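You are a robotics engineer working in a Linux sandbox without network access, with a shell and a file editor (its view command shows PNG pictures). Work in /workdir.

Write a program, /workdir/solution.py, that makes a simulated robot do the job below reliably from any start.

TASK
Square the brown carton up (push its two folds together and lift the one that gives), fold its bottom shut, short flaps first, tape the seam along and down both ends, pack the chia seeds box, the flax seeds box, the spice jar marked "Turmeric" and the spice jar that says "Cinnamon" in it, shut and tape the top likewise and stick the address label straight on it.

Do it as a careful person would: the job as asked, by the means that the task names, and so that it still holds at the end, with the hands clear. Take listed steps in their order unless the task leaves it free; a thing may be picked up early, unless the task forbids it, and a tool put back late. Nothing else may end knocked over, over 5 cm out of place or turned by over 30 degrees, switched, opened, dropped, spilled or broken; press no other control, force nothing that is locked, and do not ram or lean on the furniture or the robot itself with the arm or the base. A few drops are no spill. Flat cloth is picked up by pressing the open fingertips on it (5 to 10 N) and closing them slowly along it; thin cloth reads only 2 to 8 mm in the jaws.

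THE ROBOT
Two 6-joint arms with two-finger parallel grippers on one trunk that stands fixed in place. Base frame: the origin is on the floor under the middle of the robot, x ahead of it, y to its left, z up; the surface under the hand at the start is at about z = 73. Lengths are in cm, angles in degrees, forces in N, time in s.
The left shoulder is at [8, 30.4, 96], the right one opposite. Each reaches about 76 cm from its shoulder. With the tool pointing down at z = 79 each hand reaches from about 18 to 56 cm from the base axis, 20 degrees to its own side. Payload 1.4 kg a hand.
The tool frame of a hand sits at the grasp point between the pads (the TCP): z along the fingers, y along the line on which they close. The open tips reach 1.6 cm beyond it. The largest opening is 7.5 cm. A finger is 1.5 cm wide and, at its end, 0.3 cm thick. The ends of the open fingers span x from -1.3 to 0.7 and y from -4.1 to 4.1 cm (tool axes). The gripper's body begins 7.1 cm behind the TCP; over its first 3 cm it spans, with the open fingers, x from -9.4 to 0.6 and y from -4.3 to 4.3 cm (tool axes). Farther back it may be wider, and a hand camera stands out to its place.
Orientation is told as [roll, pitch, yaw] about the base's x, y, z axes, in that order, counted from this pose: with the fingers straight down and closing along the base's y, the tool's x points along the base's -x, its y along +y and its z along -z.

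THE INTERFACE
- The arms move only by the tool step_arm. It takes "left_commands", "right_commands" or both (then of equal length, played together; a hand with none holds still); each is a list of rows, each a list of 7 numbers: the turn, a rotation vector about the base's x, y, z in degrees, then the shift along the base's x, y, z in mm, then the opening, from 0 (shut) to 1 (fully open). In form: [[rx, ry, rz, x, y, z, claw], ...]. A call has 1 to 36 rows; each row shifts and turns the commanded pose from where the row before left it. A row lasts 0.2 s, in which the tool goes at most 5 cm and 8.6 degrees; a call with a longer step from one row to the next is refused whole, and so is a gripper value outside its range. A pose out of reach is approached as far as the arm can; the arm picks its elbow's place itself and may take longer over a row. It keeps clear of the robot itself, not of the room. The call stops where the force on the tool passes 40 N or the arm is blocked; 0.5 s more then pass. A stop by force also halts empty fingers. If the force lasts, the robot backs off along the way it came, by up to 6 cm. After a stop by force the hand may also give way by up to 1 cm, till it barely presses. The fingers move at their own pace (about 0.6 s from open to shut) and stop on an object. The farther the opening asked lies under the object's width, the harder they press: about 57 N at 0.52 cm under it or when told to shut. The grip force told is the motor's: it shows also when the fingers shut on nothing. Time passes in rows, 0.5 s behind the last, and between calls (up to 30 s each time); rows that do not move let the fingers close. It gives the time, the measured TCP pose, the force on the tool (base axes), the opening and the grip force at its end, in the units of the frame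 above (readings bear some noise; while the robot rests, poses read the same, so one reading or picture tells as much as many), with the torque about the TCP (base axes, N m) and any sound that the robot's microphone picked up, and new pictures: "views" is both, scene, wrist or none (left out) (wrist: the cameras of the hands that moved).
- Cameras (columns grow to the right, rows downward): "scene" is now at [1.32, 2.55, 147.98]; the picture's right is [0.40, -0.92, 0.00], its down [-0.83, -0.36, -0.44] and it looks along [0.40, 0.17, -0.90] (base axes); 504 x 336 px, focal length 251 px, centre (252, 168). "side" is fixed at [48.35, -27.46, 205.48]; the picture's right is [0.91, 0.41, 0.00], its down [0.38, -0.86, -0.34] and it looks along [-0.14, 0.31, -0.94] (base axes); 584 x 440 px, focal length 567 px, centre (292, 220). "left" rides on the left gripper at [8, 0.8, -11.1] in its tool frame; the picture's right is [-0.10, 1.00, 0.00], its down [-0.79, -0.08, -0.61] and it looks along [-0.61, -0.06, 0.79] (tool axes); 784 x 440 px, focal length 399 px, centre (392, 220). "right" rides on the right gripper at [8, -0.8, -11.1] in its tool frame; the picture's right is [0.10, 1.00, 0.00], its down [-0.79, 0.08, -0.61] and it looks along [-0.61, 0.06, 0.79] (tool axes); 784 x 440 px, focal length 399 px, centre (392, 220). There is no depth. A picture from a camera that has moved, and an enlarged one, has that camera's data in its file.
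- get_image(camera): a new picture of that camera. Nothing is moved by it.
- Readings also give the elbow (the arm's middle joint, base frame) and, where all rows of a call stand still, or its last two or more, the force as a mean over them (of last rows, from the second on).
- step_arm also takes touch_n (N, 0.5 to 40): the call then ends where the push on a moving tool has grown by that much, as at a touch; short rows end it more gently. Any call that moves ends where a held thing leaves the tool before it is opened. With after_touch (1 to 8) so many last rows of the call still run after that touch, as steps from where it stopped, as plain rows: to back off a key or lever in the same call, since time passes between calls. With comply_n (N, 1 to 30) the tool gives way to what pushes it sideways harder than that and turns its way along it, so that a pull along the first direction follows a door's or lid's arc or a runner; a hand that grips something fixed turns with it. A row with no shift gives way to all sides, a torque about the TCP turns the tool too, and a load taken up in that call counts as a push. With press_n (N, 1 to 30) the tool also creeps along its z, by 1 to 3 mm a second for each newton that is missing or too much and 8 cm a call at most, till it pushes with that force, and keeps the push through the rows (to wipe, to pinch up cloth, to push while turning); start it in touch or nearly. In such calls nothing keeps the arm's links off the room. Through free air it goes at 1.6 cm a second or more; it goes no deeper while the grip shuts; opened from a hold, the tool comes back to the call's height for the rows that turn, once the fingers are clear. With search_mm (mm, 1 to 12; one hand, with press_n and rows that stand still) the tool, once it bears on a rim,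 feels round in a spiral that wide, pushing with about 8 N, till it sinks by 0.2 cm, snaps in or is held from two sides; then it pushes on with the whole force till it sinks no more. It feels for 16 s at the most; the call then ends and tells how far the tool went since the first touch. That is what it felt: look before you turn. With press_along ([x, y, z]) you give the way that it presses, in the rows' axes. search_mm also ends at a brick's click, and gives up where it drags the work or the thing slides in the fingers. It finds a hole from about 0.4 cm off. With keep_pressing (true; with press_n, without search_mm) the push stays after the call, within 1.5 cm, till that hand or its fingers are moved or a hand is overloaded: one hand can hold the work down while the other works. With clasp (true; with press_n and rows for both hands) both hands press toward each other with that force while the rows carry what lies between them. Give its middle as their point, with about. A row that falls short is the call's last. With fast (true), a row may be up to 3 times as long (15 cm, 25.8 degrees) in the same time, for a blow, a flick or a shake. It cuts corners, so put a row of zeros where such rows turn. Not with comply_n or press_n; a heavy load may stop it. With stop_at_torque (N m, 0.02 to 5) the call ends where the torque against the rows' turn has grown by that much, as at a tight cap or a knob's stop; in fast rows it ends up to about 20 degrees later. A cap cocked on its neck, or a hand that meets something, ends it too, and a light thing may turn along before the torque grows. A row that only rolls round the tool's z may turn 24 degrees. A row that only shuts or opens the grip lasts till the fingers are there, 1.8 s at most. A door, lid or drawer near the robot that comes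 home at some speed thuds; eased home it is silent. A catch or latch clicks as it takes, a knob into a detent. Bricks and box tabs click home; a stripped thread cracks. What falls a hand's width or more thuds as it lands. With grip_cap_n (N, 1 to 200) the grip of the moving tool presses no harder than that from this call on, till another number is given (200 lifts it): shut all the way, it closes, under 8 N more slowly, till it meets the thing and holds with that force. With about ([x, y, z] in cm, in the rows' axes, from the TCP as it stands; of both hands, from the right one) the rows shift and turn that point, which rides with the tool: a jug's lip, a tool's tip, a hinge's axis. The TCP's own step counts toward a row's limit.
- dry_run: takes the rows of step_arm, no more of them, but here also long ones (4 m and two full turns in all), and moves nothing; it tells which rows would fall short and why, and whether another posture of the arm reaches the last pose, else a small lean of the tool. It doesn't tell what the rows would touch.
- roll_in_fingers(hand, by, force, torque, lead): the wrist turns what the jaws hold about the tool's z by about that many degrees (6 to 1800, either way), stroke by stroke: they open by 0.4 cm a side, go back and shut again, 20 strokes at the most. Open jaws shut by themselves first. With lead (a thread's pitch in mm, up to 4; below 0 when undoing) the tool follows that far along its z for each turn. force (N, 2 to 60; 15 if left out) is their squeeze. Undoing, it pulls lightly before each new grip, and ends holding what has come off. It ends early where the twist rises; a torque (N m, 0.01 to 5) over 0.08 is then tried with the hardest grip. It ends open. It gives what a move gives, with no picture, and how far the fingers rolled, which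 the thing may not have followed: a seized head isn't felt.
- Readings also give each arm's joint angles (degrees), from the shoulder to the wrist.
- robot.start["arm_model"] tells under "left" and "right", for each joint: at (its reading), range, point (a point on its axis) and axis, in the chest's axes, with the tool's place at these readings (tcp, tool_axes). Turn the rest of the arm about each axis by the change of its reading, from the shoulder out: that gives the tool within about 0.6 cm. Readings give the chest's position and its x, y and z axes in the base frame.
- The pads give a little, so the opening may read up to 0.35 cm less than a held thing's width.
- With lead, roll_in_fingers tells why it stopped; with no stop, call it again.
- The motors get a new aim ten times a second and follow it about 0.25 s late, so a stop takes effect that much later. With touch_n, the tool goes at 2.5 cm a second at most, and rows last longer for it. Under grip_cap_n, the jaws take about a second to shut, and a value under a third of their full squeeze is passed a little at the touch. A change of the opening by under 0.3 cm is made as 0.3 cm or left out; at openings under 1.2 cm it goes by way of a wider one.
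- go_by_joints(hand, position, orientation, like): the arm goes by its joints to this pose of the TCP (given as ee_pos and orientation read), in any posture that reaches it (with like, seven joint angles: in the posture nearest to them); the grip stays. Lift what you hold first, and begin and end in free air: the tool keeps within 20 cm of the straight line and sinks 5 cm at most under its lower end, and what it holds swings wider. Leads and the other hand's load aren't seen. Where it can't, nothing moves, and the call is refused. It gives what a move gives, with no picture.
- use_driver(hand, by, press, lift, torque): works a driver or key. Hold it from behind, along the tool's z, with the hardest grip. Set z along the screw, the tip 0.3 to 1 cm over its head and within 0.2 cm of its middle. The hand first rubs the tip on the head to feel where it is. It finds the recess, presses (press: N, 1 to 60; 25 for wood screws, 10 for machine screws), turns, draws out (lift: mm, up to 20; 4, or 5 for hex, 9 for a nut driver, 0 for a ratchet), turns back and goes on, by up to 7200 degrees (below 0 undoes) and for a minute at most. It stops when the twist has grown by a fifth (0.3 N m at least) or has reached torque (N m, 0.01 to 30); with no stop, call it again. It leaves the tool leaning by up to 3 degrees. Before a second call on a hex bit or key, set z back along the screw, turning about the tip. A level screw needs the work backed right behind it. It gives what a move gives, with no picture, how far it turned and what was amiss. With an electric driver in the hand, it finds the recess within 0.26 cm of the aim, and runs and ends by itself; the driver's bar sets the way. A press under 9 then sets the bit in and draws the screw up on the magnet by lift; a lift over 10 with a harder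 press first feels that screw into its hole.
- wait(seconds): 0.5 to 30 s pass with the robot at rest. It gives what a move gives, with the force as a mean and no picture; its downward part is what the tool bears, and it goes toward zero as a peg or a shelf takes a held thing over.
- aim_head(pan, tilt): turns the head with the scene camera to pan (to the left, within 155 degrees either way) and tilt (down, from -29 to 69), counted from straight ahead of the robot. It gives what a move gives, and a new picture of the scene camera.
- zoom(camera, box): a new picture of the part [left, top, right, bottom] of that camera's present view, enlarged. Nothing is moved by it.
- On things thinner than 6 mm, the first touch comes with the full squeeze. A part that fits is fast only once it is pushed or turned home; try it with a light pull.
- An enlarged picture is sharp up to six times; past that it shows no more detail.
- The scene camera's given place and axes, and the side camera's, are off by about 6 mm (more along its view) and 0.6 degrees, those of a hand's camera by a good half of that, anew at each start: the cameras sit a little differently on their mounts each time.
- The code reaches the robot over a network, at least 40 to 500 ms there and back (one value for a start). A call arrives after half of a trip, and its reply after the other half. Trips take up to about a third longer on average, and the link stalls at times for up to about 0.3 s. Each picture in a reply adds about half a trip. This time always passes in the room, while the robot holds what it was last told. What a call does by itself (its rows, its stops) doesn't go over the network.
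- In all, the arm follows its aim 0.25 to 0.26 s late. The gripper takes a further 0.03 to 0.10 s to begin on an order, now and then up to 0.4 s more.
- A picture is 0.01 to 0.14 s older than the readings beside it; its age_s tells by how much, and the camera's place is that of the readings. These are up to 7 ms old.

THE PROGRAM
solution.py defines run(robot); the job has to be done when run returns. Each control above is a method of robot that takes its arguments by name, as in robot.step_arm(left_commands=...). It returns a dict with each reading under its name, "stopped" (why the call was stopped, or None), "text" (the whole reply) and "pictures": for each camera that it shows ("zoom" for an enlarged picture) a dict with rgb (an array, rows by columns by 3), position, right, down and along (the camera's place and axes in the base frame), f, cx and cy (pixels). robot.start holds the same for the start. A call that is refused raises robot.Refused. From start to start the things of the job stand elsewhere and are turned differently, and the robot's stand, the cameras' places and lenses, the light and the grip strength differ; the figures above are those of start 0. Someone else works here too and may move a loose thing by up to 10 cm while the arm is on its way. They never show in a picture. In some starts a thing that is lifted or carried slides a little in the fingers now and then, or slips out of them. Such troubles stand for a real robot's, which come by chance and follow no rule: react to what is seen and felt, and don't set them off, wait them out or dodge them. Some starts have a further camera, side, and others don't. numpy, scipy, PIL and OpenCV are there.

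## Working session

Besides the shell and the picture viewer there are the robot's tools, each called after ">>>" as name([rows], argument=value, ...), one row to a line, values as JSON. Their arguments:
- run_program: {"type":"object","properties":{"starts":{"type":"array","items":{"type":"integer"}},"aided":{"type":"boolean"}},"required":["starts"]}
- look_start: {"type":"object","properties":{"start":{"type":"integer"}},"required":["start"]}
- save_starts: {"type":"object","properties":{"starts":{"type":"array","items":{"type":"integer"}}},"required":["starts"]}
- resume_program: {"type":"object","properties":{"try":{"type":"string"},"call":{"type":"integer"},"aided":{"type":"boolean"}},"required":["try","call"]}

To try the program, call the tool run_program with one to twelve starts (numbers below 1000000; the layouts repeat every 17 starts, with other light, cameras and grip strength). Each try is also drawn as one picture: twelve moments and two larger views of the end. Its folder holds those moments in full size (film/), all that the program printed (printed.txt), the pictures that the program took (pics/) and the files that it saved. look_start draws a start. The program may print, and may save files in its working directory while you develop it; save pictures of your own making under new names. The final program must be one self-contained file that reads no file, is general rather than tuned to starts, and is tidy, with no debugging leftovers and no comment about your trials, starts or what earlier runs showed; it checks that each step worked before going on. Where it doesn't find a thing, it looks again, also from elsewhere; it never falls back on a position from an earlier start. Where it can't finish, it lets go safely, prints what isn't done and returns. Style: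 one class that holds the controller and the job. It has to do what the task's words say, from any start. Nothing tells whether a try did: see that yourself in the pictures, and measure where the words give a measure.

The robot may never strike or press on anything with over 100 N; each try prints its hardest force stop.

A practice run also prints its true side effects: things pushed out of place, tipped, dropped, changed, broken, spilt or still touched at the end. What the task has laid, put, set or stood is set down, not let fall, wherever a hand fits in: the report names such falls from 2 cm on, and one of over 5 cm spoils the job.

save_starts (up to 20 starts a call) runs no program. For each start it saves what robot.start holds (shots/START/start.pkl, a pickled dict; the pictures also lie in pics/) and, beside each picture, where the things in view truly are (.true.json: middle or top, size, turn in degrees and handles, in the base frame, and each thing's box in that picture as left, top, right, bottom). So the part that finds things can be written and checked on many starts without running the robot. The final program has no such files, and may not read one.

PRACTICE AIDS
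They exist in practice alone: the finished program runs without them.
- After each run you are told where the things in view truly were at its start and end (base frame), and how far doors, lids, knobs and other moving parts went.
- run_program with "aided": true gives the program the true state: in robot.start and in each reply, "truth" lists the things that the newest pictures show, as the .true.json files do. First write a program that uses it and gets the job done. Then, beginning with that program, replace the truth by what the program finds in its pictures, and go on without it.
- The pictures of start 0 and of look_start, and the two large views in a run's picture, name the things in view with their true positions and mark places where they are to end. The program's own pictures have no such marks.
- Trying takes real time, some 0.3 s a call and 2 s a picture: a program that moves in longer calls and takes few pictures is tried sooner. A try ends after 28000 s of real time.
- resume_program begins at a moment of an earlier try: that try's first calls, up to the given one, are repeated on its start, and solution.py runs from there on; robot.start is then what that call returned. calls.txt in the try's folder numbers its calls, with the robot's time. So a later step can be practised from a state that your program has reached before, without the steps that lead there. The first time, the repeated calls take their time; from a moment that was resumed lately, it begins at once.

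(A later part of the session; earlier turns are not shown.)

>>> run_program(starts=[206,207,209,204,198,199], aided=true)

```text
start 206: the program ran to its end; ended at 573 s after 204 calls; force stops 0; side effects: none; picture: runs/128_start206/film.png
truly, at the start (base frame, cm): brown carton middle [40.4, -10.0, 73.2], turned -94.0 degrees; chia seeds box middle [32.5, 17.2, 77.2], turned 21.0 degrees; brown carton inside top [36.2, -9.7, 79.8], turned -94.0 degrees; flax seeds box middle [42.7, 20.3, 77.2], turned 12.0 degrees; spice jar middle [35.2, 9.1, 77.0], turned 27.0 degrees; spice jar middle [45.2, 12.2, 77.0], turned 9.0 degrees; address label middle [34.5, 28.4, 81.0], turned 17.0 degrees; lid middle [35.2, 9.1, 79.9], turned 27.0 degrees; lid middle [45.2, 12.2, 79.9], turned 9.0 degrees; brown carton left bottom flap middle [32.8, -6.9, 73.8], turned to 0.0 degrees (shut 90.0, open 0.0); brown carton front bottom flap middle [32.2, -9.4, 73.2], turned to 0.0 degrees (shut 90.0, open 0.0); parcel parts tray middle [36.3, 22.5, 73.4], turned 17.0 degrees; label feeder middle [33.4, 32.0, 77.2], turned 17.0 degrees; brown carton left wall middle [40.5, -7.4, 73.8], turned to 2.0 degrees (shut 90.0, open 0.0); brown carton back bottom flap middle [31.4, -22.4, 74.0], turned to 0.0 degrees (shut 90.0, open 0.0); brown carton back wall middle [39.5, -22.9, 74.0], turned to 178.0 degrees (shut 90.0, open 0.0)
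truly, at the end (base frame, cm): brown carton middle [33.6, -15.3, 84.4], turned -85.0 degrees; chia seeds box middle [32.5, 17.2, 77.2], turned 21.0 degrees; brown carton inside top [40.3, -14.7, 88.6], turned -85.0 degrees; flax seeds box middle [42.7, 20.3, 77.2], turned 12.0 degrees; spice jar middle [35.2, 9.1, 77.0], turned 27.0 degrees; spice jar middle [45.2, 12.2, 77.0], turned 9.0 degrees; address label middle [34.5, 28.4, 81.0], turned 17.0 degrees; red tape gun middle [37.8, -45.0, 76.4], turned -4.0 degrees; parcel fittings tray middle [37.9, -45.6, 73.4], turned -94.0 degrees; label feeder middle [33.4, 32.0, 77.2], turned 17.0 degrees; brown carton right bottom flap middle [41.0, -21.2, 90.3], turned to 63.4 degrees (shut 90.0, open 0.0); brown carton front bottom flap middle [33.5, -15.3, 92.5], turned to -1.5 degrees (shut 90.0, open 0.0); parcel parts tray middle [36.3, 22.6, 73.4], turned 17.0 degrees
truly, parts that move: brown carton left bottom flap turns from 90 (shut) to 0 (open) degrees: 0 at the start, 0 to 107.7 on the way, 63.6 at the end; brown carton front bottom flap turns from 90 (shut) to 0 (open) degrees: 0 at the start, -1.5 to 0 on the way, -1.5 at the end; brown carton left wall turns from 90 (shut) to 0 (open) degrees: 2 at the start, 2 to 91.6 on the way, 87 at the end; brown carton back bottom flap turns from 90 (shut) to 0 (open) degrees: 0 at the start, -14.1 to 0.7 on the way, -2.9 at the end; brown carton back wall turns from 90 (shut) to 0 (open) degrees: 178 at the start, 45 to 178 on the way, 93 at the end; brown carton left top flap turns from 90 (shut) to 0 (open) degrees: 0 at the start, 0 to 0 on the way, 0 at the end; brown carton front top flap turns from 90 (shut) to 0 (open) degrees: 0 at the start, 0 to 1.4 on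 the way, 0.8 at the end; brown carton back top flap turns from 90 (shut) to 0 (open) degrees: 0 at the start, 0 to 1.8 on the way, 1.8 at the end
[66] 00looktablover t=162 real=143 cpu=26
m q=1.32 at [47.8 -9.2 79.8] yaw -90.7 skew 20 up [-0. 0. 0. 0.] [127] C=[47.6, -9.0, 73.2] yaw -90.0 tilt 0
bend to 125
m q=1.34 at [47.8 -9. 79.8] yaw -89.9 skew 91 up [ 0. 0. 0. -0.] [142] C=[47.7, -8.9, 73.2] yaw -90.0 tilt 0
[142] 01squaup t=411 real=316 cpu=34
m q=1.02 at [ 40.4 -15.3 84.3] yaw -87.7 skew 89 up [-1. -2. -1. 2.] [156] C=[33.3, -15.5, 84.4] yaw -85.0 tilt 90 rightW=86
SEARCH q=1.25 at [ 40.3 -15.2 84.3] yaw -86.5 skew 88 up [ 2. -2. 1. 3.] [161] C=[33.3, -15.5, 84.4] yaw -85.0 tilt 90 rightW
[161] 02stanbottup t=445 real=357 cpu=47
m q=1.23 at [ 40.4 -14.7 84.3] yaw -85.0 skew 86 up [-0. 22. -3. 0.] [176] C=[33.3, -15.0, 84.4] yaw -85.0 tilt 90 rightB=28 
m q=1.26 at [ 40.5 -14.9 84.3] yaw -84.6 skew 86 up [ 1. 22. -3. 28.] [191] C=[33.5, -15.3, 84.4] yaw -84.0 tilt 90 rightB=28
m q=1.31 at [ 40.5 -14.9 84.3] yaw -84.8 skew 87 up [-1. 63. -7. 63.] [204] C=[33.6, -15.3, 84.4] yaw -85.0 tilt 90 rightB=63
[204] 03foldshorbottflap t=571 real=437 cpu=52
The carton is packed, taped and labelled.

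start 207: the program ran to its end; ended at 486 s after 185 calls; force stops 0; side effects: none; picture: runs/128_start207/film.png
truly, at the start (base frame, cm): brown carton middle [47.2, -14.4, 73.2], turned -86.0 degrees; chia seeds box middle [43.1, 16.8, 77.2], turned -76.0 degrees; brown carton inside top [43.0, -14.6, 79.8], turned -86.0 degrees; flax seeds box middle [45.0, 6.3, 77.2], turned -85.0 degrees; spice jar middle [34.7, 15.1, 77.0], turned -70.0 degrees; spice jar middle [36.6, 4.8, 77.0], turned -88.0 degrees; address label middle [53.9, 13.5, 81.0], turned -80.0 degrees; lid middle [36.6, 4.8, 79.9], turned -88.0 degrees; brown carton left bottom flap middle [39.4, -12.3, 73.8], turned to 0.0 degrees (shut 90.0, open 0.0); brown carton front bottom flap middle [39.1, -14.9, 73.2], turned to 0.0 degrees (shut 90.0, open 0.0); lid middle [34.7, 15.1, 79.9], turned -70.0 degrees; brown carton left wall middle [47.1, -11.9, 73.8], turned to 2.0 degrees (shut 90.0, open 0.0); brown carton back bottom flap middle [39.9, -27.8, 74.0], turned to 0.0 degrees (shut 90.0, open 0.0); brown carton back wall middle [48.0, -27.3, 74.0], turned to 178.0 degrees (shut 90.0, open 0.0); brown carton left top flap middle [54.8, -11.4, 73.8], turned to 0.0 degrees (shut 90.0, open 0.0); brown carton front top flap middle [55.4, -13.9, 73.2], turned to 0.0 degrees (shut 90.0, open 0.0)
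truly, at the end (base frame, cm): brown carton middle [33.9, -14.9, 84.4], turned -86.0 degrees; chia seeds box middle [43.1, 16.8, 77.2], turned -76.0 degrees; brown carton inside top [40.6, -14.5, 88.6], turned -86.0 degrees; flax seeds box middle [45.0, 6.4, 77.2], turned -86.0 degrees; spice jar middle [34.7, 15.1, 77.0], turned -70.0 degrees; spice jar middle [36.6, 4.8, 77.0], turned -88.0 degrees; address label middle [53.9, 13.5, 81.0], turned -80.0 degrees; red tape gun middle [48.7, -49.9, 76.4], turned 1.0 degrees; parcel fittings tray middle [48.9, -50.4, 73.4], turned -89.0 degrees; brown carton right bottom flap middle [41.1, -21.1, 90.3], turned to 63.0 degrees (shut 90.0, open 0.0); brown carton front bottom flap middle [33.8, -14.9, 92.5], turned to -1.5 degrees (shut 90.0, open 0.0)
truly, parts that move: brown carton left bottom flap turns from 90 (shut) to 0 (open) degrees: 0 at the start, 0 to 109.3 on the way, 64.5 at the end; brown carton front bottom flap turns from 90 (shut) to 0 (open) degrees: 0 at the start, -2.4 to 0.3 on the way, -1.5 at the end; brown carton left wall turns from 90 (shut) to 0 (open) degrees: 2 at the start, 2 to 133.5 on the way, 86.9 at the end; brown carton back bottom flap turns from 90 (shut) to 0 (open) degrees: 0 at the start, -13.3 to 1.2 on the way, -1.5 at the end; brown carton back wall turns from 90 (shut) to 0 (open) degrees: 178 at the start, 46.5 to 178 on the way, 93.1 at the end; brown carton left top flap turns from 90 (shut) to 0 (open) degrees: 0 at the start, 0 to 0 on the way, 0 at the end; brown carton front top flap turns from 90 (shut) to 0 (open) degrees: 0 at the start, 0 to 1.2 on the way, 0.7 at the end; brown carton right bottom flap turns from 90 (shut) to 0 (open) degrees: -0 at the start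, -0.4 to 106.9 on the way, 63 at the end
[68] 00looktablover t=159 real=149 cpu=26
m q=1.33 at [ 48.2 -12.8 79.8] yaw -89.7 skew 18 up [ 0. -0. 0. 0.] [113] C=[48.2, -13.2, 73.2] yaw -90.0 tilt 0
bend to 125
m q=1.31 at [ 48.3 -12.7 79.8] yaw -89.4 skew 90 up [ 0. -0. 0. -0.] [128] C=[48.3, -13.1, 73.2] yaw -89.0 tilt 0
[128] 01squaup t=342 real=278 cpu=32
m q=1.18 at [ 40.5 -15.4 84.3] yaw -86.7 skew 86 up [-0. -1. -0. 2.] [142] C=[33.6, -16.2, 84.4] yaw -85.0 tilt 90 rightW=86
[142] 02stanbottup t=377 real=304 cpu=34
m q=1.18 at [ 40.5 -14.8 84.3] yaw -86.4 skew 86 up [ 1. 22. -3. 3.] [157] C=[33.7, -15.6, 84.4] yaw -85.0 tilt 90 rightB=28 
m q=1.17 at [ 40.4 -14.3 84.3] yaw -86.8 skew 84 up [ 1. 21. -5. 30.] [172] C=[33.8, -15.3, 84.4] yaw -86.0 tilt 90 rightB=28
m q=1.23 at [ 40.4 -13.9 84.3] yaw -86.6 skew 86 up [ 1. 61. -5. 67.] [185] C=[33.9, -14.9, 84.4] yaw -86.0 tilt 90 rightB=63
[185] 03foldshorbottflap t=485 real=383 cpu=39
The carton is packed, taped and labelled.

start 209: the program ran to its end; ended at 920 s after 368 calls; force stops 0; side effects: none; picture: runs/128_start209/film.png
truly, at the start (base frame, cm): brown carton middle [34.4, -13.4, 73.2], turned -92.0 degrees; chia seeds box middle [36.9, 15.4, 77.2], turned -87.0 degrees; brown carton inside top [30.2, -13.3, 79.8], turned -92.0 degrees; flax seeds box middle [36.7, 4.7, 77.2], turned -96.0 degrees; spice jar middle [28.4, 15.4, 77.0], turned -81.0 degrees; spice jar middle [28.2, 4.9, 77.0], turned -99.0 degrees; address label middle [46.9, 10.1, 81.0], turned -91.0 degrees; brown carton left wall middle [34.5, -10.9, 73.8], turned to 2.0 degrees (shut 90.0, open 0.0); brown carton left bottom flap middle [26.7, -10.7, 73.8], turned to 0.0 degrees (shut 90.0, open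 0.0); brown carton front bottom flap middle [26.3, -13.2, 73.2], turned to 0.0 degrees (shut 90.0, open 0.0); lid middle [28.2, 4.9, 79.9], turned -99.0 degrees; brown carton left top flap middle [42.2, -11.1, 73.8], turned to 0.0 degrees (shut 90.0, open 0.0); brown carton front top flap middle [42.5, -13.6, 73.2], turned to 0.0 degrees (shut 90.0, open 0.0); brown carton back wall middle [34.1, -26.4, 74.0], turned to 178.0 degrees (shut 90.0, open 0.0); brown carton back bottom flap middle [25.9, -26.2, 74.0], turned to 0.0 degrees (shut 90.0, open 0.0); brown carton back top flap middle [42.2, -26.6, 74.0], turned to 0.0 degrees (shut 90.0, open 0.0)
truly, at the end (base frame, cm): brown carton middle [34.5, -16.4, 84.4], turned -82.0 degrees; chia seeds box middle [36.9, 15.4, 77.2], turned -87.0 degrees; brown carton inside top [41.1, -15.4, 88.6], turned -82.0 degrees; flax seeds box middle [36.7, 4.8, 77.2], turned -95.0 degrees; spice jar middle [28.4, 15.4, 77.0], turned -81.0 degrees; spice jar middle [28.2, 4.9, 77.0], turned -99.0 degrees; address label middle [46.9, 10.1, 81.0], turned -91.0 degrees; red tape gun middle [39.3, -48.0, 76.4], turned -3.0 degrees; parcel fittings tray middle [39.4, -48.6, 73.4], turned -93.0 degrees; brown carton right bottom flap middle [42.2, -21.9, 90.3], turned to 64.3 degrees (shut 90.0, open 0.0); brown carton front bottom flap middle [34.5, -16.4, 92.5], turned to -0.0 degrees (shut 90.0, open 0.0); brown carton right top flap middle [42.5, -24.8, 76.7], turned to 0.8 degrees (shut 90.0, open 0.0); lid middle [28.4, 15.4, 79.9], turned -81.0 degrees
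truly, parts that move: brown carton left wall turns from 90 (shut) to 0 (open) degrees: 2 at the start, 2 to 135 on the way, 87 at the end; brown carton left bottom flap turns from 90 (shut) to 0 (open) degrees: 0 at the start, -0.8 to 110.4 on the way, 65.2 at the end; brown carton front bottom flap turns from 90 (shut) to 0 (open) degrees: 0 at the start, -0.4 to 2.9 on the way, -0 at the end; brown carton left top flap turns from 90 (shut) to 0 (open) degrees: 0 at the start, -0.1 to 0 on the way, -0.1 at the end; brown carton front top flap turns from 90 (shut) to 0 (open) degrees: 0 at the start, 0 to 1.8 on the way, 0.3 at the end; brown carton back wall turns from 90 (shut) to 0 (open) degrees: 178 at the start, 45 to 178 on the way, 93 at the end; brown carton back bottom flap turns from 90 (shut) to 0 (open) degrees: 0 at the start, -14.8 to 1.1 on the way, -0.2 at the end; brown carton back top flap turns from 90 (shut) to 0 (open) degrees: 0 at the start, 0 to 1.3 on the way, 1.3 at the end
[68] 00looktablover t=154 real=139 cpu=27
m q=1.32 at [ 47.8 -12.3 79.8] yaw -94.2 skew 20 up [-0. 0. -0. 0.] [114] C=[48.0, -12.3, 73.2] yaw -94.0 tilt 0
bend to 113
m q=1.30 at [ 47.9 -12.3 79.8] yaw -93.8 skew 55 up [-0. -0. 0. -0.] [128] C=[48.0, -12.3, 73.2] yaw -94.0 tilt 0
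[137] in ['square_up', 'align_carton', 'lead_carton', 'take_flap']
TROUBLE did not get hold of the flap
SEARCH q=1.31 at [ 48.3 -11.6 79.8] yaw -95.7 skew 65 up [-0. -0. 0. -0.] [152] C=[48.3, -11.9, 73.2] yaw -96.0 tilt 0
m q=1.31 at [ 49.4 -18.8 79.8] yaw -70.7 skew 64 up [-0. -0. 0. -0.] [165] C=[49.6, -18.8, 73.2] yaw -71.0 tilt 0
m q=1.30 at [ 44.2 -23.3 79.8] yaw -74.5 skew 62 up [-0. -0. 0. -0.] [178] C=[44.4, -23.1, 73.2] yaw -74.0 tilt 0 rightW=63
m q=1.29 at [ 45.1 -21.3 79.8] yaw -79.3 skew 59 up [-0. -0. 0. -0.] [191] C=[45.2, -21.2, 73.2] yaw -79.0 tilt 0 rightW=59
m q=1.31 at [ 47.3 -18.6 79.8] yaw -83.5 skew 60 up [-0. -0. 0. -0.] [204] C=[47.4, -18.6, 73.2] yaw -83.0 tilt 0 rightW=61
bend to 134
m q=1.31 at [ 47.2 -18.5 79.8] yaw -82.9 skew 91 up [-0. -0. 0. -0.] [219] C=[47.4, -18.5, 73.2] yaw -83.0 tilt 0 rightW=92
[219] 01squaup t=538 real=432 cpu=62

start 204: the program ran to its end; ended at 718 s after 244 calls; force stops 0; side effects: none; picture: runs/128_start204/film.png
truly, at the start (base frame, cm): brown carton middle [33.4, -1.2, 73.2], turned -84.0 degrees; chia seeds box middle [35.5, 38.9, 77.2], turned -134.0 degrees; brown carton inside top [29.2, -1.6, 79.8], turned -84.0 degrees; flax seeds box middle [27.5, 31.7, 77.2], turned -143.0 degrees; spice jar middle [29.7, 45.1, 77.0], turned -128.0 degrees; spice jar middle [21.9, 38.1, 77.0], turned -146.0 degrees; address label middle [38.3, 27.9, 81.0], turned -138.0 degrees; lid middle [21.9, 38.1, 79.9], turned -146.0 degrees; brown carton left bottom flap middle [25.4, 0.6, 73.8], turned to 0.0 degrees (shut 90.0, open 0.0); brown carton front bottom flap middle [25.3, -2.0, 73.2], turned to 0.0 degrees (shut 90.0, open 0.0); brown carton left wall middle [33.1, 1.3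, 73.8], turned to 2.0 degrees (shut 90.0, open 0.0); lid middle [29.7, 45.1, 79.9], turned -128.0 degrees; brown carton left top flap middle [40.8, 2.1, 73.8], turned to 0.0 degrees (shut 90.0, open 0.0); brown carton back bottom flap middle [26.5, -14.9, 74.0], turned to 0.0 degrees (shut 90.0, open 0.0); brown carton front top flap middle [41.5, -0.4, 73.2], turned to 0.0 degrees (shut 90.0, open 0.0); brown carton back wall middle [34.6, -14.1, 74.0], turned to 178.0 degrees (shut 90.0, open 0.0)
truly, at the end (base frame, cm): brown carton middle [34.3, -15.8, 84.4], turned -92.0 degrees; chia seeds box middle [35.5, 38.9, 77.2], turned -134.0 degrees; brown carton inside top [41.0, -16.1, 88.6], turned -92.0 degrees; flax seeds box middle [27.5, 31.7, 77.2], turned -143.0 degrees; spice jar middle [29.7, 45.1, 77.0], turned -128.0 degrees; spice jar middle [21.9, 38.1, 77.0], turned -146.0 degrees; address label middle [38.3, 27.9, 81.0], turned -138.0 degrees; lid middle [29.7, 45.1, 79.9], turned -128.0 degrees; lid middle [21.9, 38.1, 79.9], turned -146.0 degrees; red tape gun middle [32.9, -42.2, 76.4], turned 1.0 degrees; parcel fittings tray middle [33.0, -42.7, 73.4], turned -89.0 degrees; parcel parts tray middle [34.3, 32.4, 73.4], turned -138.0 degrees; brown carton right bottom flap middle [40.9, -22.6, 90.3], turned to 64.0 degrees (shut 90.0, open 0.0); brown carton front bottom flap middle [34.2, -15.8, 92.5], turned to -1.5 degrees (shut 90.0, open 0.0); label feeder middle [40.9, 25.0, 77.2], turned -138.0 degrees
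truly, parts that move: brown carton left bottom flap turns from 90 (shut) to 0 (open) degrees: 0 at the start, -0.9 to 110 on the way, 64.9 at the end; brown carton front bottom flap turns from 90 (shut) to 0 (open) degrees: 0 at the start, -5.9 to 0.3 on the way, -1.5 at the end; brown carton left wall turns from 90 (shut) to 0 (open) degrees: 2 at the start, 2 to 91.7 on the way, 86.9 at the end; brown carton left top flap turns from 90 (shut) to 0 (open) degrees: 0 at the start, 0 to 0 on the way, 0 at the end; brown carton back bottom flap turns from 90 (shut) to 0 (open) degrees: 0 at the start, -14.6 to 1.4 on the way, -4.1 at the end; brown carton front top flap turns from 90 (shut) to 0 (open) degrees: 0 at the start, 0 to 1.5 on the way, 0.6 at the end; brown carton back wall turns from 90 (shut) to 0 (open) degrees: 178 at the start, 45 to 178 on the way, 93.1 at the end; brown carton back top flap turns from 90 (shut) to 0 (open) degrees: 0 at the start, 0 to 0 on the way, -0 at the end
[68] 00looktablover t=171 real=145 cpu=28
m q=1.37 at [45. -5. 79.8] yaw -86.8 skew 19 up [ 0. 0. -0. 0.] [121] C=[45.3, -4.9, 73.2] yaw -86.0 tilt 0
m q=1.36 at [46.1 -5.3 79.8] yaw -86.5 skew 8 up [ 0. -0. 0. 0.] [131] C=[46.3, -5.3, 73.2] yaw -86.0 tilt 0
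m q=1.36 at [46.1 -5.3 79.8] yaw -85.9 skew 21 up [ 0. 0. -0. 0.] [155] C=[46.3, -5.2, 73.2] yaw -85.0 tilt 0
bend to 134
m q=1.33 at [46.2 -4.7 79.8] yaw -85.1 skew 90 up [ 0. -0. -0. 0.] [169] C=[46.4, -5.2, 73.2] yaw -85.0 tilt 0 rightW=92
[169] 01squaup t=510 real=374 cpu=39
m q=0.80 at [ 41.1 -12.8 84.3] yaw -79.1 skew 90 up [ 2. 1. -0. 3.] [183] C=[34.2, -10.4, 84.4] yaw -80.0 tilt 90 rightW=74
SEARCH q=1.22 at [40.7 -9.2 84.3] yaw -80.3 skew 74 up [-0. 1. -3. 2.] [188] C=[34.2, -10.4, 84.4] yaw -80.0 tilt 90 rightW=7
m q=1.13 at [ 40.1 -15.1 84.3] yaw -86.0 skew 79 up [-0. 1. -5. 2.] [201] C=[33.6, -16.2, 84.4] yaw -85.0 tilt 90 rightW=81
[201] 02stanbottup t=594 real=439 cpu=54
m q=1.18 at [ 40.8 -14.9 84.3] yaw -88.2 skew 80 up [ 2. 26. -9. -1.] [216] C=[34.4, -15.5, 84.4] yaw -89.0 tilt 90 rightB=27
m q=1.18 at [ 40.5 -15.5 84.3] yaw -92.3 skew 83 up [ 1. 28. -10. 28.] [231] C=[34.2, -15.4, 84.4] yaw -92.0 tilt 90 rightB=2
m q=1.21 at [ 40.6 -15.6 84.3] yaw -92.3 skew 85 up [ 1. 61. -10. 67.] [244] C=[34.3, -15.8, 84.4] yaw -92.0 tilt 90 rightB=6

start 198: the program ran to its end; ended at 489 s after 185 calls; force stops 0; side effects: none; picture: runs/128_start198/film.png
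truly, at the start (base frame, cm): brown carton middle [41.4, -8.6, 73.2], turned -72.0 degrees; chia seeds box middle [46.1, 31.5, 77.2], turned -137.0 degrees; brown carton inside top [37.4, -9.9, 79.8], turned -72.0 degrees; flax seeds box middle [37.8, 24.7, 77.2], turned -146.0 degrees; spice jar middle [40.5, 37.9, 77.0], turned -131.0 degrees; spice jar middle [32.4, 31.3, 77.0], turned -149.0 degrees; address label middle [48.4, 20.4, 81.0], turned -141.0 degrees; brown carton left bottom flap middle [33.2, -8.5, 73.8], turned to 0.0 degrees (shut 90.0, open 0.0); brown carton front bottom flap middle [33.6, -11.0, 73.2], turned to 0.0 degrees (shut 90.0, open 0.0); brown carton left wall middle [40.6, -6.2, 73.8], turned to 2.0 degrees (shut 90.0, open 0.0); lid middle [32.4, 31.3, 79.9], turned -149.0 degrees; lid middle [40.5, 37.9, 79.9], turned -131.0 degrees; brown carton left top flap middle [48.0, -3.8, 73.8], turned to 0.0 degrees (shut 90.0, open 0.0); brown carton back bottom flap middle [37.5, -23.4, 74.0], turned to 0.0 degrees (shut 90.0, open 0.0); brown carton front top flap middle [49.1, -6.1, 73.2], turned to 0.0 degrees (shut 90.0, open 0.0); brown carton back wall middle [45.3, -21.0, 74.0], turned to 178.0 degrees (shut 90.0, open 0.0)
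truly, at the end (base frame, cm): brown carton middle [35.6, -12.3, 84.4], turned -99.0 degrees; chia seeds box middle [46.1, 31.5, 77.2], turned -137.0 degrees; brown carton inside top [42.2, -13.3, 88.6], turned -99.0 degrees; flax seeds box middle [37.8, 24.7, 77.2], turned -146.0 degrees; spice jar middle [40.5, 37.9, 77.0], turned -131.0 degrees; spice jar middle [32.4, 31.3, 77.0], turned -149.0 degrees; address label middle [48.4, 20.4, 81.0], turned -141.0 degrees; lid middle [40.5, 37.9, 79.9], turned -131.0 degrees; lid middle [32.4, 31.3, 79.9], turned -149.0 degrees; red tape gun middle [44.2, -45.7, 76.4], turned 2.0 degrees; parcel fittings tray middle [44.4, -46.3, 73.4], turned -88.0 degrees; brown carton right wall middle [40.8, -22.7, 84.4], turned to 86.9 degrees (shut 90.0, open 0.0); brown carton right bottom flap middle [41.4, -19.7, 90.2], turned to 64.7 degrees (shut 90.0, open 0.0); brown carton right top flap middle [40.8, -22.7, 76.7], turned to -0.0 degrees (shut 90.0, open 0.0)
truly, parts that move: brown carton left bottom flap turns from 90 (shut) to 0 (open) degrees: 0 at the start, 0 to 101.2 on the way, 59.6 at the end; brown carton front bottom flap turns from 90 (shut) to 0 (open) degrees: 0 at the start, -2.9 to 0.1 on the way, -1.5 at the end; brown carton left wall turns from 90 (shut) to 0 (open) degrees: 2 at the start, 2 to 135 on the way, 86.9 at the end; brown carton left top flap turns from 90 (shut) to 0 (open) degrees: 0 at the start, 0 to 0 on the way, 0 at the end; brown carton back bottom flap turns from 90 (shut) to 0 (open) degrees: 0 at the start, -13.1 to 1.5 on the way, -2.5 at the end; brown carton front top flap turns from 90 (shut) to 0 (open) degrees: 0 at the start, 0 to 1.4 on the way, 0.5 at the end; brown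 carton back wall turns from 90 (shut) to 0 (open) degrees: 178 at the start, 45 to 178 on the way, 93.1 at the end; brown carton back top flap turns from 90 (shut) to 0 (open) degrees: 0 at the start, 0 to 1.4 on the way, 1.4 at the end
[66] 00looktablover t=152 real=136 cpu=26
m q=1.33 at [46.6 -8. 79.8] yaw -89.5 skew 19 up [-0. -0. 0. 0.] [108] C=[46.9, -8.2, 73.2] yaw -90.0 tilt 0
bend to 131
m q=1.33 at [46.7 -7.1 79.8] yaw -88.9 skew 89 up [-0. -0. -0. 0.] [122] C=[47.0, -8.2, 73.2] yaw -89.0 tilt 0 rightW=92
[122] 01squaup t=328 real=250 cpu=31
m q=0.85 at [ 40.9 -12.6 84.3] yaw -89.4 skew 82 up [-1. -3. 0. 3.] [137] C=[34.3, -12.9, 84.4] yaw -84.0 tilt 90 rightW=72
SEARCH q=1.26 at [ 40.7 -11.9 84.3] yaw -84.9 skew 72 up [ 2. -2. -2. 2.] [142] C=[34.3, -12.9, 84.4] yaw -84.0 tilt 90 right
[142] 02stanbottup t=366 real=297 cpu=45
m q=1.17 at [ 42.3 -12.3 84.3] yaw -93.9 skew 80 up [ 1. 25. -9. 2.] [157] C=[35.9, -12.5, 84.4] yaw -95.0 tilt 90 rightB=27 
m q=1.29 at [ 42. -12.9 84.3] yaw -98.7 skew 84 up [ 1. 26. -6. 28.] [172] C=[35.7, -12.2, 84.4] yaw -99.0 tilt 90 rightB=27 
m q=1.32 at [ 41.9 -12.9 84.3] yaw -98.4 skew 86 up [ 2. 64. -6. 59.] [185] C=[35.6, -12.3, 84.4] yaw -99.0 tilt 90 rightB=65
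[185] 03foldshorbottflap t=487 real=379 cpu=50
The carton is packed, taped and labelled.

start 199: the program ran to its end; ended at 551 s after 210 calls; force stops 0; side effects: none; picture: runs/128_start199/film.png
truly, at the start (base frame, cm): brown carton middle [40.8, -10.3, 73.2], turned 5.0 degrees; chia seeds box middle [40.4, 27.9, 77.2], turned -20.0 degrees; brown carton inside top [41.2, -14.5, 79.8], turned 5.0 degrees; flax seeds box middle [50.2, 23.5, 77.2], turned -29.0 degrees; spice jar middle [37.2, 20.0, 77.0], turned -14.0 degrees; spice jar middle [46.8, 15.8, 77.0], turned -32.0 degrees; address label middle [49.3, 35.0, 81.0], turned -24.0 degrees; lid middle [37.2, 20.0, 79.9], turned -14.0 degrees; lid middle [46.8, 15.8, 79.9], turned -32.0 degrees; brown carton left top flap middle [37.7, -2.8, 73.8], turned to 0.0 degrees (shut 90.0, open 0.0); brown carton left wall middle [38.3, -10.5, 73.8], turned to 2.0 degrees (shut 90.0, open 0.0); brown carton front top flap middle [40.1, -2.2, 73.2], turned to 0.0 degrees (shut 90.0, open 0.0); parcel parts tray middle [46.8, 29.4, 73.4], turned -24.0 degrees; brown carton left bottom flap middle [39.0, -18.3, 73.8], turned to 0.0 degrees (shut 90.0, open 0.0); brown carton front bottom flap middle [41.5, -18.4, 73.2], turned to 0.0 degrees (shut 90.0, open 0.0); label feeder middle [50.8, 38.5, 77.2], turned -24.0 degrees
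truly, at the end (base frame, cm): brown carton middle [36.1, -12.6, 84.4], turned -94.0 degrees; chia seeds box middle [40.4, 27.9, 77.2], turned -20.0 degrees; brown carton inside top [42.7, -13.0, 88.6], turned -94.0 degrees; flax seeds box middle [50.2, 23.5, 77.2], turned -29.0 degrees; spice jar middle [37.2, 20.0, 77.0], turned -14.0 degrees; spice jar middle [46.8, 15.8, 77.0], turned -32.0 degrees; address label middle [49.3, 35.0, 81.0], turned -24.0 degrees; red tape gun middle [42.9, -46.7, 76.4], turned 3.0 degrees; parcel fittings tray middle [43.0, -47.2, 73.4], turned -87.0 degrees; label feeder middle [50.8, 38.5, 77.2], turned -24.0 degrees; brown carton right wall middle [42.1, -22.5, 84.4], turned to 87.0 degrees (shut 90.0, open 0.0); brown carton right bottom flap middle [42.4, -19.6, 90.3], turned to 63.4 degrees (shut 90.0, open 0.0); lid middle [37.2, 20.0, 79.9], turned -14.0 degrees
truly, parts that move: brown carton left top flap turns from 90 (shut) to 0 (open) degrees: 0 at the start, 0 to 0.5 on the way, 0.4 at the end; brown carton left wall turns from 90 (shut) to 0 (open) degrees: 2 at the start, 2 to 135 on the way, 87 at the end; brown carton front top flap turns from 90 (shut) to 0 (open) degrees: 0 at the start, 0 to 1 on the way, 0.6 at the end; brown carton left bottom flap turns from 90 (shut) to 0 (open) degrees: 0 at the start, 0 to 105.5 on the way, 62.1 at the end; brown carton front bottom flap turns from 90 (shut) to 0 (open) degrees: 0 at the start, -3.5 to 0 on the way, -1.5 at the end; brown carton back top flap turns from 90 (shut) to 0 (open) degrees: 0 at the start, -4.1 to 1.6 on the way, 1.6 at the end; brown carton back wall turns from 90 (shut) to 0 (open) degrees: 178 at the start, 45 to 178 on the way, 93 at the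 end; brown carton back bottom flap turns from 90 (shut) to 0 (open) degrees: 0 at the start, -13.1 to 3.7 on the way, -1.5 at the end
[66] 00looktablover t=150 real=148 cpu=27
m q=1.33 at [50. -8.9 79.8] yaw -92.7 skew 19 up [ 0. 0. -0. 0.] [125] C=[49.8, -8.8, 73.2] yaw -93.0 tilt 0
bend to 134
m q=1.28 at [50.1 -7.8 79.8] yaw -91.8 skew 88 up [ 0. -0. -0. 0.] [137] C=[49.8, -8.6, 73.2] yaw -92.0 tilt 0 rightW=92
[137] 01squaup t=358 real=289 cpu=34
m q=1.14 at [ 41.4 -12.6 84.3] yaw -85.4 skew 80 up [ 1. -0. 5. 2.] [152] C=[34.0, -12.9, 84.4] yaw -83.0 tilt 90 rightW=75
[152] 02stanbottup t=397 real=318 cpu=36
m q=1.24 at [ 41.8 -12.5 84.3] yaw -85.9 skew 77 up [ 2. -0. -2. 1.] [167] C=[34.7, -12.9, 84.4] yaw -84.0 tilt 90 rightW=76
m q=1.24 at [ 43.3 -12.8 84.3] yaw -91.5 skew 83 up [ 0. 26. -2. 2.] [182] C=[36.0, -12.5, 84.4] yaw -92.0 tilt 90 rightB=26 
m q=1.25 at [ 43.2 -13.2 84.3] yaw -93.9 skew 85 up [-1. 26. -4. 28.] [197] C=[36.0, -12.6, 84.4] yaw -93.0 tilt 90 rightB=26
m q=1.28 at [ 43. -13.1 84.3] yaw -93.7 skew 87 up [-1. 63. -6. 61.] [210] C=[36.1, -12.6, 84.4] yaw -94.0 tilt 90 rightB=63 
[210] 03foldshorbottflap t=549 real=430 cpu=43
The carton is packed, taped and labelled.
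```

```bash
cd /workdir && ls && cat src/g_open.py
```

```text
S.py
__pycache__
build
dev
exp
from
last
lg
lib.py
mk
pics
py
runs
shots
solution.py
src
src_127
start0
tools
tum
view

    # ------------------------------------------------------------ squaring the carton up

    def floor_room(self, places, points):
        """How far points of something flat stay from trays and card, at each of its places (x, y, yaw)."""
        points = apply(standing(*np.moveaxis(places, -1, 0), TABLE + .5), points)
        return np.min([box_distance(points, (frame, half + 99 * Z)).min(-1)
                       for frame, half in self.solids['trays'] + self.solids['card']], 0)

    def bending_room(self, places, skew=OVERBEND):
        """How far the lying carton's left wall will stay from the goods when bent past square, at each of its places."""
        up_wall, across = grid(np.linspace(3, WIDTH + BOARD, 8), np.linspace(-1, 1, 13) * (HEIGHT / 2 + FLAP))
        foot = -LENGTH / 2 - BOARD - carton_middle(self.carton)[0]
        wall = np.column_stack([foot + cos(skew) * up_wall, across, sin(skew) * up_wall])
        points = apply(standing(*np.moveaxis(places, -1, 0), TABLE), wall)
        return np.min([box_distance(points, solid).min(-1) for name in THINGS for solid in self.solids[name]], 0)

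    def align_carton(self):
        """Brings the lying carton to where the arms can work on it, with the flaps of its free end towards the robot."""
        skew, soft = self.carton['skew'], self.carton['lower'].min() < 80
        half = (LENGTH + WIDTH * abs(cos(skew))) / 2
        u, v = grid(np.linspace(-1, 1, 11), np.linspace(-1, 1, 9))
        rim = np.column_stack([u * half, v * (HEIGHT / 2 + FLAP), 0 * u])[np.maximum(abs(u), abs(v)) == 1]
        fingers = np.array([(half + 2, side * 4.2, 0) for side in (1, -1)])

        def awkwardness(places):
            x, y, yaw = places.T
            beyond = np.maximum([2 * (abs(x - 49) - 2.7), abs(y + 17) - 15, abs(wrap(yaw + 95)) - (10 if soft else 24)], 0).sum(0)
            room = self.floor_room(places, np.vstack([rim, fingers]))
            off_middle = abs(x - 48) / 2 + abs(y + 19) / 8 + abs(wrap(yaw + 95)) / 6
            cramped = np.interp(room, (-9, .2, 1.5), (30, 1, 0)) + 2 * np.maximum(self.table_edge + 12.8 - x, 0)
            if skew < 9:
                return beyond + off_middle + cramped + np.interp(self.bending_room(places), (-4, 1.5), (6, 0))
            hemmed_in = np.interp(self.bending_room(places), (.7, .8, 3), (3, .5, 0)) * (50 < skew <= SQUARE_ENOUGH)
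            return beyond + (off_middle + cramped) / 10 + hemmed_in

        places = np.column_stack(grid(np.arange(44, 55, 1.), np.arange(-32, -5, .5), np.arange(-103, -84, 4.)))
        goal = places[awkwardness(places).argmin()]
        for attempt in range(6):
            here = carton_place(self.carton)
            here[2] = goal[2] + wrap(here[2] - goal[2])
            if np.diff(awkwardness(np.array([goal, here]))) < 1.8 + .5 * attempt:
                return
            if soft and skew > 50:
                self.lead_carton((goal - here)[:2], goal[2] - here[2])
            else:
                share = np.linspace(0, 1, 13)[:, None]
                bends = np.column_stack(grid(np.arange(-6, 7, 1.5), np.arange(-6, 7, 1.5), [-20, 0, 20]))[:, None]
                ways = here + (goal - here) * share + bends * np.sin(np.pi * share)**.5
                room = np.minimum(self.floor_room(ways[:, 1:-1], rim), 1.5).mean(1)
                way = ways[np.argmax(room - np.linalg.norm(bends[:, 0] * (1, 1, .2), axis=1) / 40)]
                self.drag_carton(way[:max(2, np.cumprod(abs(way[:, 2] - here[2]) < 70).sum())])
                self.park()
            if skew < 9:
                self.find_flat_carton(self.overview())
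            else:
                self.check_carton(skew=8 * soft)
        raise Trouble('could not lay the carton straight')

    def slide_carton(self, ways, force):
        """Presses fingertips on the carton at the second pose of their ways and takes it along to the last but one."""
        for hand, way in ways.items():
            self.travel(hand, way[0], 0, hold=0)
        self.confirm_carton()
        pushes = {}
        for hand, way in ways.items():
            heading = np.gradient(way[1:-1, :3, 3], axis=0)
            heading /= np.linalg.norm(heading, axis=1, keepdims=True) + .1
            pushes[hand] = [way[1], pushing(way[1], -force * Z),
                            *(pushing(frame, force * (.3 * ahead - Z)) for frame, ahead in zip(way[2:-1], heading[1:])),
                            pushing(way[-2], -force * Z), way[-2], way[-1]]
        self.follow(pushes, step=1.3)

    def drag_carton(self, places):
        """Slides the flat or shut carton's middle through places (x, y, yaw) under a fingertip of each hand."""
        top = max(corners(solid)[:, 2].max() for solid in carton_solids(self.carton)[::3])
        level, spread, force = (TABLE + 2 * BOARD, 9.5, 5) if self.carton['skew'] <= 50 else (top, 5.3, 4)
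        places = np.concatenate([places[:1], places, places[-1:]])
        frames = standing(*(places - (0, 0, places[[0, -1], 2].mean())).T, level)
        roll, lean, slant = grid(np.arange(0, 360, 45), [15, 30], [0, .25, .5, .9])
        ways, other = {}, ()
        for hand, side in SIDE.items():
            tips = apply(frames, spread * side * Y)
            tips[[0, -1], 2] = top + 4
            grips = tool(np.column_stack([slant, -side * sin(lean), -cos(lean)]), X, np.zeros(3)) @ turn(Z, roll)
            ways[hand] = self.choose('drag the carton', hand, shift(tips) @ grips[:, None], self.obstacles(['carton', 'table']),
                                     (lean - 15) / 40 + slant, opening=0, other=other)
            other = self.along(hand, ways[hand], 0)
        self.slide_carton(ways, force)
        change = places[-1] - places[0]
        self.carton = moved(self.carton, change * (1, 1, 0), change[2])

    def tow_carton(self):
        """Pulls the open tube into reach by its lowest flap, as it would shear under a push from above.

        It trails the fingertips, so a pull to the side also turns it.
        """
        x, y, yaw = carton_place(self.carton)
        aside = np.clip(np.clip(wrap(yaw + 90), -8, 8), -22 - y, -5 - y)
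        offsets = np.outer([0, 0, .25, .5, .75, 1, 1], (1.3 * (49 - x), aside, 0))
        spots = apply(self.carton['frame'], (0, -WIDTH / 2, HEIGHT / 2 + FLAP - 1.3)) + offsets
        spots[[0, -1]] += 2.5 * (Z - X)
        panels = moving_panels([moved(self.carton, offset) for offset in offsets])
        around = self.obstacles(['carton', 'table']) + [panel for (_, wall), panel in panels.items() if wall != NEAR]
        ways, cost = self.pin_poses(spots, [40, 36, 32, 27])
        self.slide_carton({'left': self.choose('tow the carton', 'left', ways, around, cost, opening=0)}, 3.5)
        self.carton = moved(self.carton, .65 * offsets[-1], -aside)

    def fold_tip(self, carton, angle):
        """Where fingertips touch the lying carton's right wall, just under its upper fold, at a skew."""
        below = np.interp(angle, (36, 110), (.25, 1.5))
        return apply(carton['frame'], (LENGTH / 2 + .8 + WIDTH * cos(angle), WIDTH * (sin(angle) - .5) - BOARD - below, 0))

    def pin_poses(self, tips, leans):
        """Rows of poses in which the left fingertips come down on the lying carton's lowest flap from the robot's side."""
        e, up, near = self.carton['frame'][:3, :3].T
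        slant, lean = grid([-.2, -.05, .1, .25, .4], leans)
        along = np.outer(slant, e) - np.outer(sin(lean), near) - np.outer(cos(lean), up)
        return tool(along[:, None], -e, np.array(tips)), abs(slant - .25) + abs(lean - leans[0]) / 15

    def fold_poses(self, tips):
        """Rows of poses in which the open right fingers push the lying carton's fold."""
        e, up, _ = self.carton['frame'][:3, :3].T
        slant = np.array([-.3, -.15, .05, .2, .35])
        return tool((np.outer(slant, e) - up)[:, None], -e, np.array(tips)), 2 * abs(slant - .05)

    def step_off(self, hand, edge, offsets, drop):
        """Sets fingertips down on the flat carton, and then ever farther out till they come down lower. Returns that pose."""
        levels = []
        for frame in shift(offsets) @ edge:
            self.move(hand, shift(1.8 * Z) @ frame, frame, step=.5)
            levels.append(self.fingertip(hand)[2])
            self.note('probe', hand, levels[-1] - TABLE)
            if levels[-1] < levels[0] - drop:
                self.note('stepped off', hand, np.array(levels) - TABLE)
                return frame
            self.move(hand, shift(1.8 * Z) @ frame, step=1, hold=0)
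        raise Trouble('did not feel the edge of the flat carton')

    def start_opening(self):
        """Pins the narrow strip of the lower layer that stands out, pushes the right fold towards the left one and lifts it."""
        e, up, near = self.carton['frame'][:3, :3].T
        strip = apply(self.carton['frame'], (0, -WIDTH / 2 - BOARD, HEIGHT / 2 + FLAP))
        angles = (2, 6, 10, 15, 20, 28, 35, 42)
        tips = [self.fold_tip(self.carton, angle) for angle in angles]
        behind = tips[0] + .7 * e - .1 * up
        around = self.obstacles(['carton', 'table', 'trays'])
        ways, cost = self.pin_poses([strip + 4 * up, strip], [18])
        above, pin = self.choose('hold the flat carton', 'left', ways, around, cost, opening=0, other=())
        ways, cost = self.fold_poses([behind + 5 * up, behind, *tips, self.fold_tip(self.carton, 20) + 2 * e])
        way = self.choose('push the fold', 'right', ways, around, cost, opening=FULL_OPENING, other=self.along('left', pin, 0))
        self.travel('right', way[0], FULL_OPENING, hold=0)
        self.travel('left', above, 0, hold=0)
        self.confirm_carton()
        pin = shift(.2 * up) @ self.step_off('left', pin, np.outer(np.r_[-1.2, np.arange(-.45, 1.2, .14)], near), .25)
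        self.move('left', pushing(pin, -12 * up), hold=2)
        self.step_off('right', shift(-.2 * up) @ way[1], np.outer([-2.2, 0, .5, 1, 1.5, 2], e), .4)
        self.move('right', *(pushing(frame, -6 * e) for frame in way[2:-1]), step=.5, hold=8)
        self.move('right', pushing(way[-3], -3 * e), way[-1], shift(5 * up) @ way[-1], step=1)
        self.move('left', pin, shift(2 * near + 2 * up) @ pin, step=1)
        self.carton['skew'] = 18

    def overbend(self):
        """Pushes the half open carton as far past square as the goods allow, since its creases spring back."""
        carton = self.carton
        e, up, near = carton['frame'][:3, :3].T
        last = next((skew for skew in range(OVERBEND, 95, -3) if self.bending_room(carton_place(carton), skew) > .7), 95)
        self.note('bend to', last)
        angles = np.linspace(carton['skew'], last, 12)
        spot = apply(carton['frame'], (1, -WIDTH / 2, HEIGHT / 2 + FLAP - .9))
        around = self.obstacles(['carton', 'table', 'trays'])
        ways, cost = self.pin_poses([spot + 3.5 * near + 2.5 * up, spot + up, spot], [40, 36, 32])
        before, above, pin = self.choose('hold the carton down', 'left', ways, around, cost, opening=0, other=())
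        tips = [self.fold_tip(carton, angle) for angle in (*angles, *np.linspace(last, .76 * last - 32, 5)[1:])]
        ways, cost = self.fold_poses([tips[0] + 2.5 * e + 4 * up, tips[0] + 2.5 * e, *tips, tips[-1] + 1.5 * (e + up)])
        way = self.choose('push the fold', 'right', ways, around, cost, opening=FULL_OPENING, other=self.along('left', pin, 0))
        self.travel('left', before, 0, hold=0)
        self.travel('right', way[0], FULL_OPENING, hold=0)
        self.confirm_carton()
        self.follow({'left': [above, pin, pushing(pin, -12 * up)], 'right': [way[1]] * 3}, step=1)
        pushes = [(cos(angle) * up * (angle > 90) - sin(angle) * e) * np.interp(angle, (100, OVERBEND), (3, 5.5))
                  for angle in angles]
        self.move('right', *(pushing(frame, push) for frame, push in zip(way[2:-5], pushes)), step=1)
        self.call('wait', seconds=12)
        self.move('right', *way[-5:], step=1.5)
        self.move('left', pin, before, step=1)
        self.carton = dict(carton, skew=max(carton['skew'], .76 * last - 14))

    def square_up(self):
        """Opens the flat carton to a square tube that lies on its front wall."""
        for _ in range(9):
            if self.carton['skew'] > SQUARE_ENOUGH - 16 * self.whim:
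                return
            self.align_carton()
            if self.carton['skew'] < 9:
                self.start_opening()
            else:
                self.overbend()
            self.check_carton(skew=8)
        if self.carton['skew'] < 78:
            raise Trouble('could not square the carton up')
```

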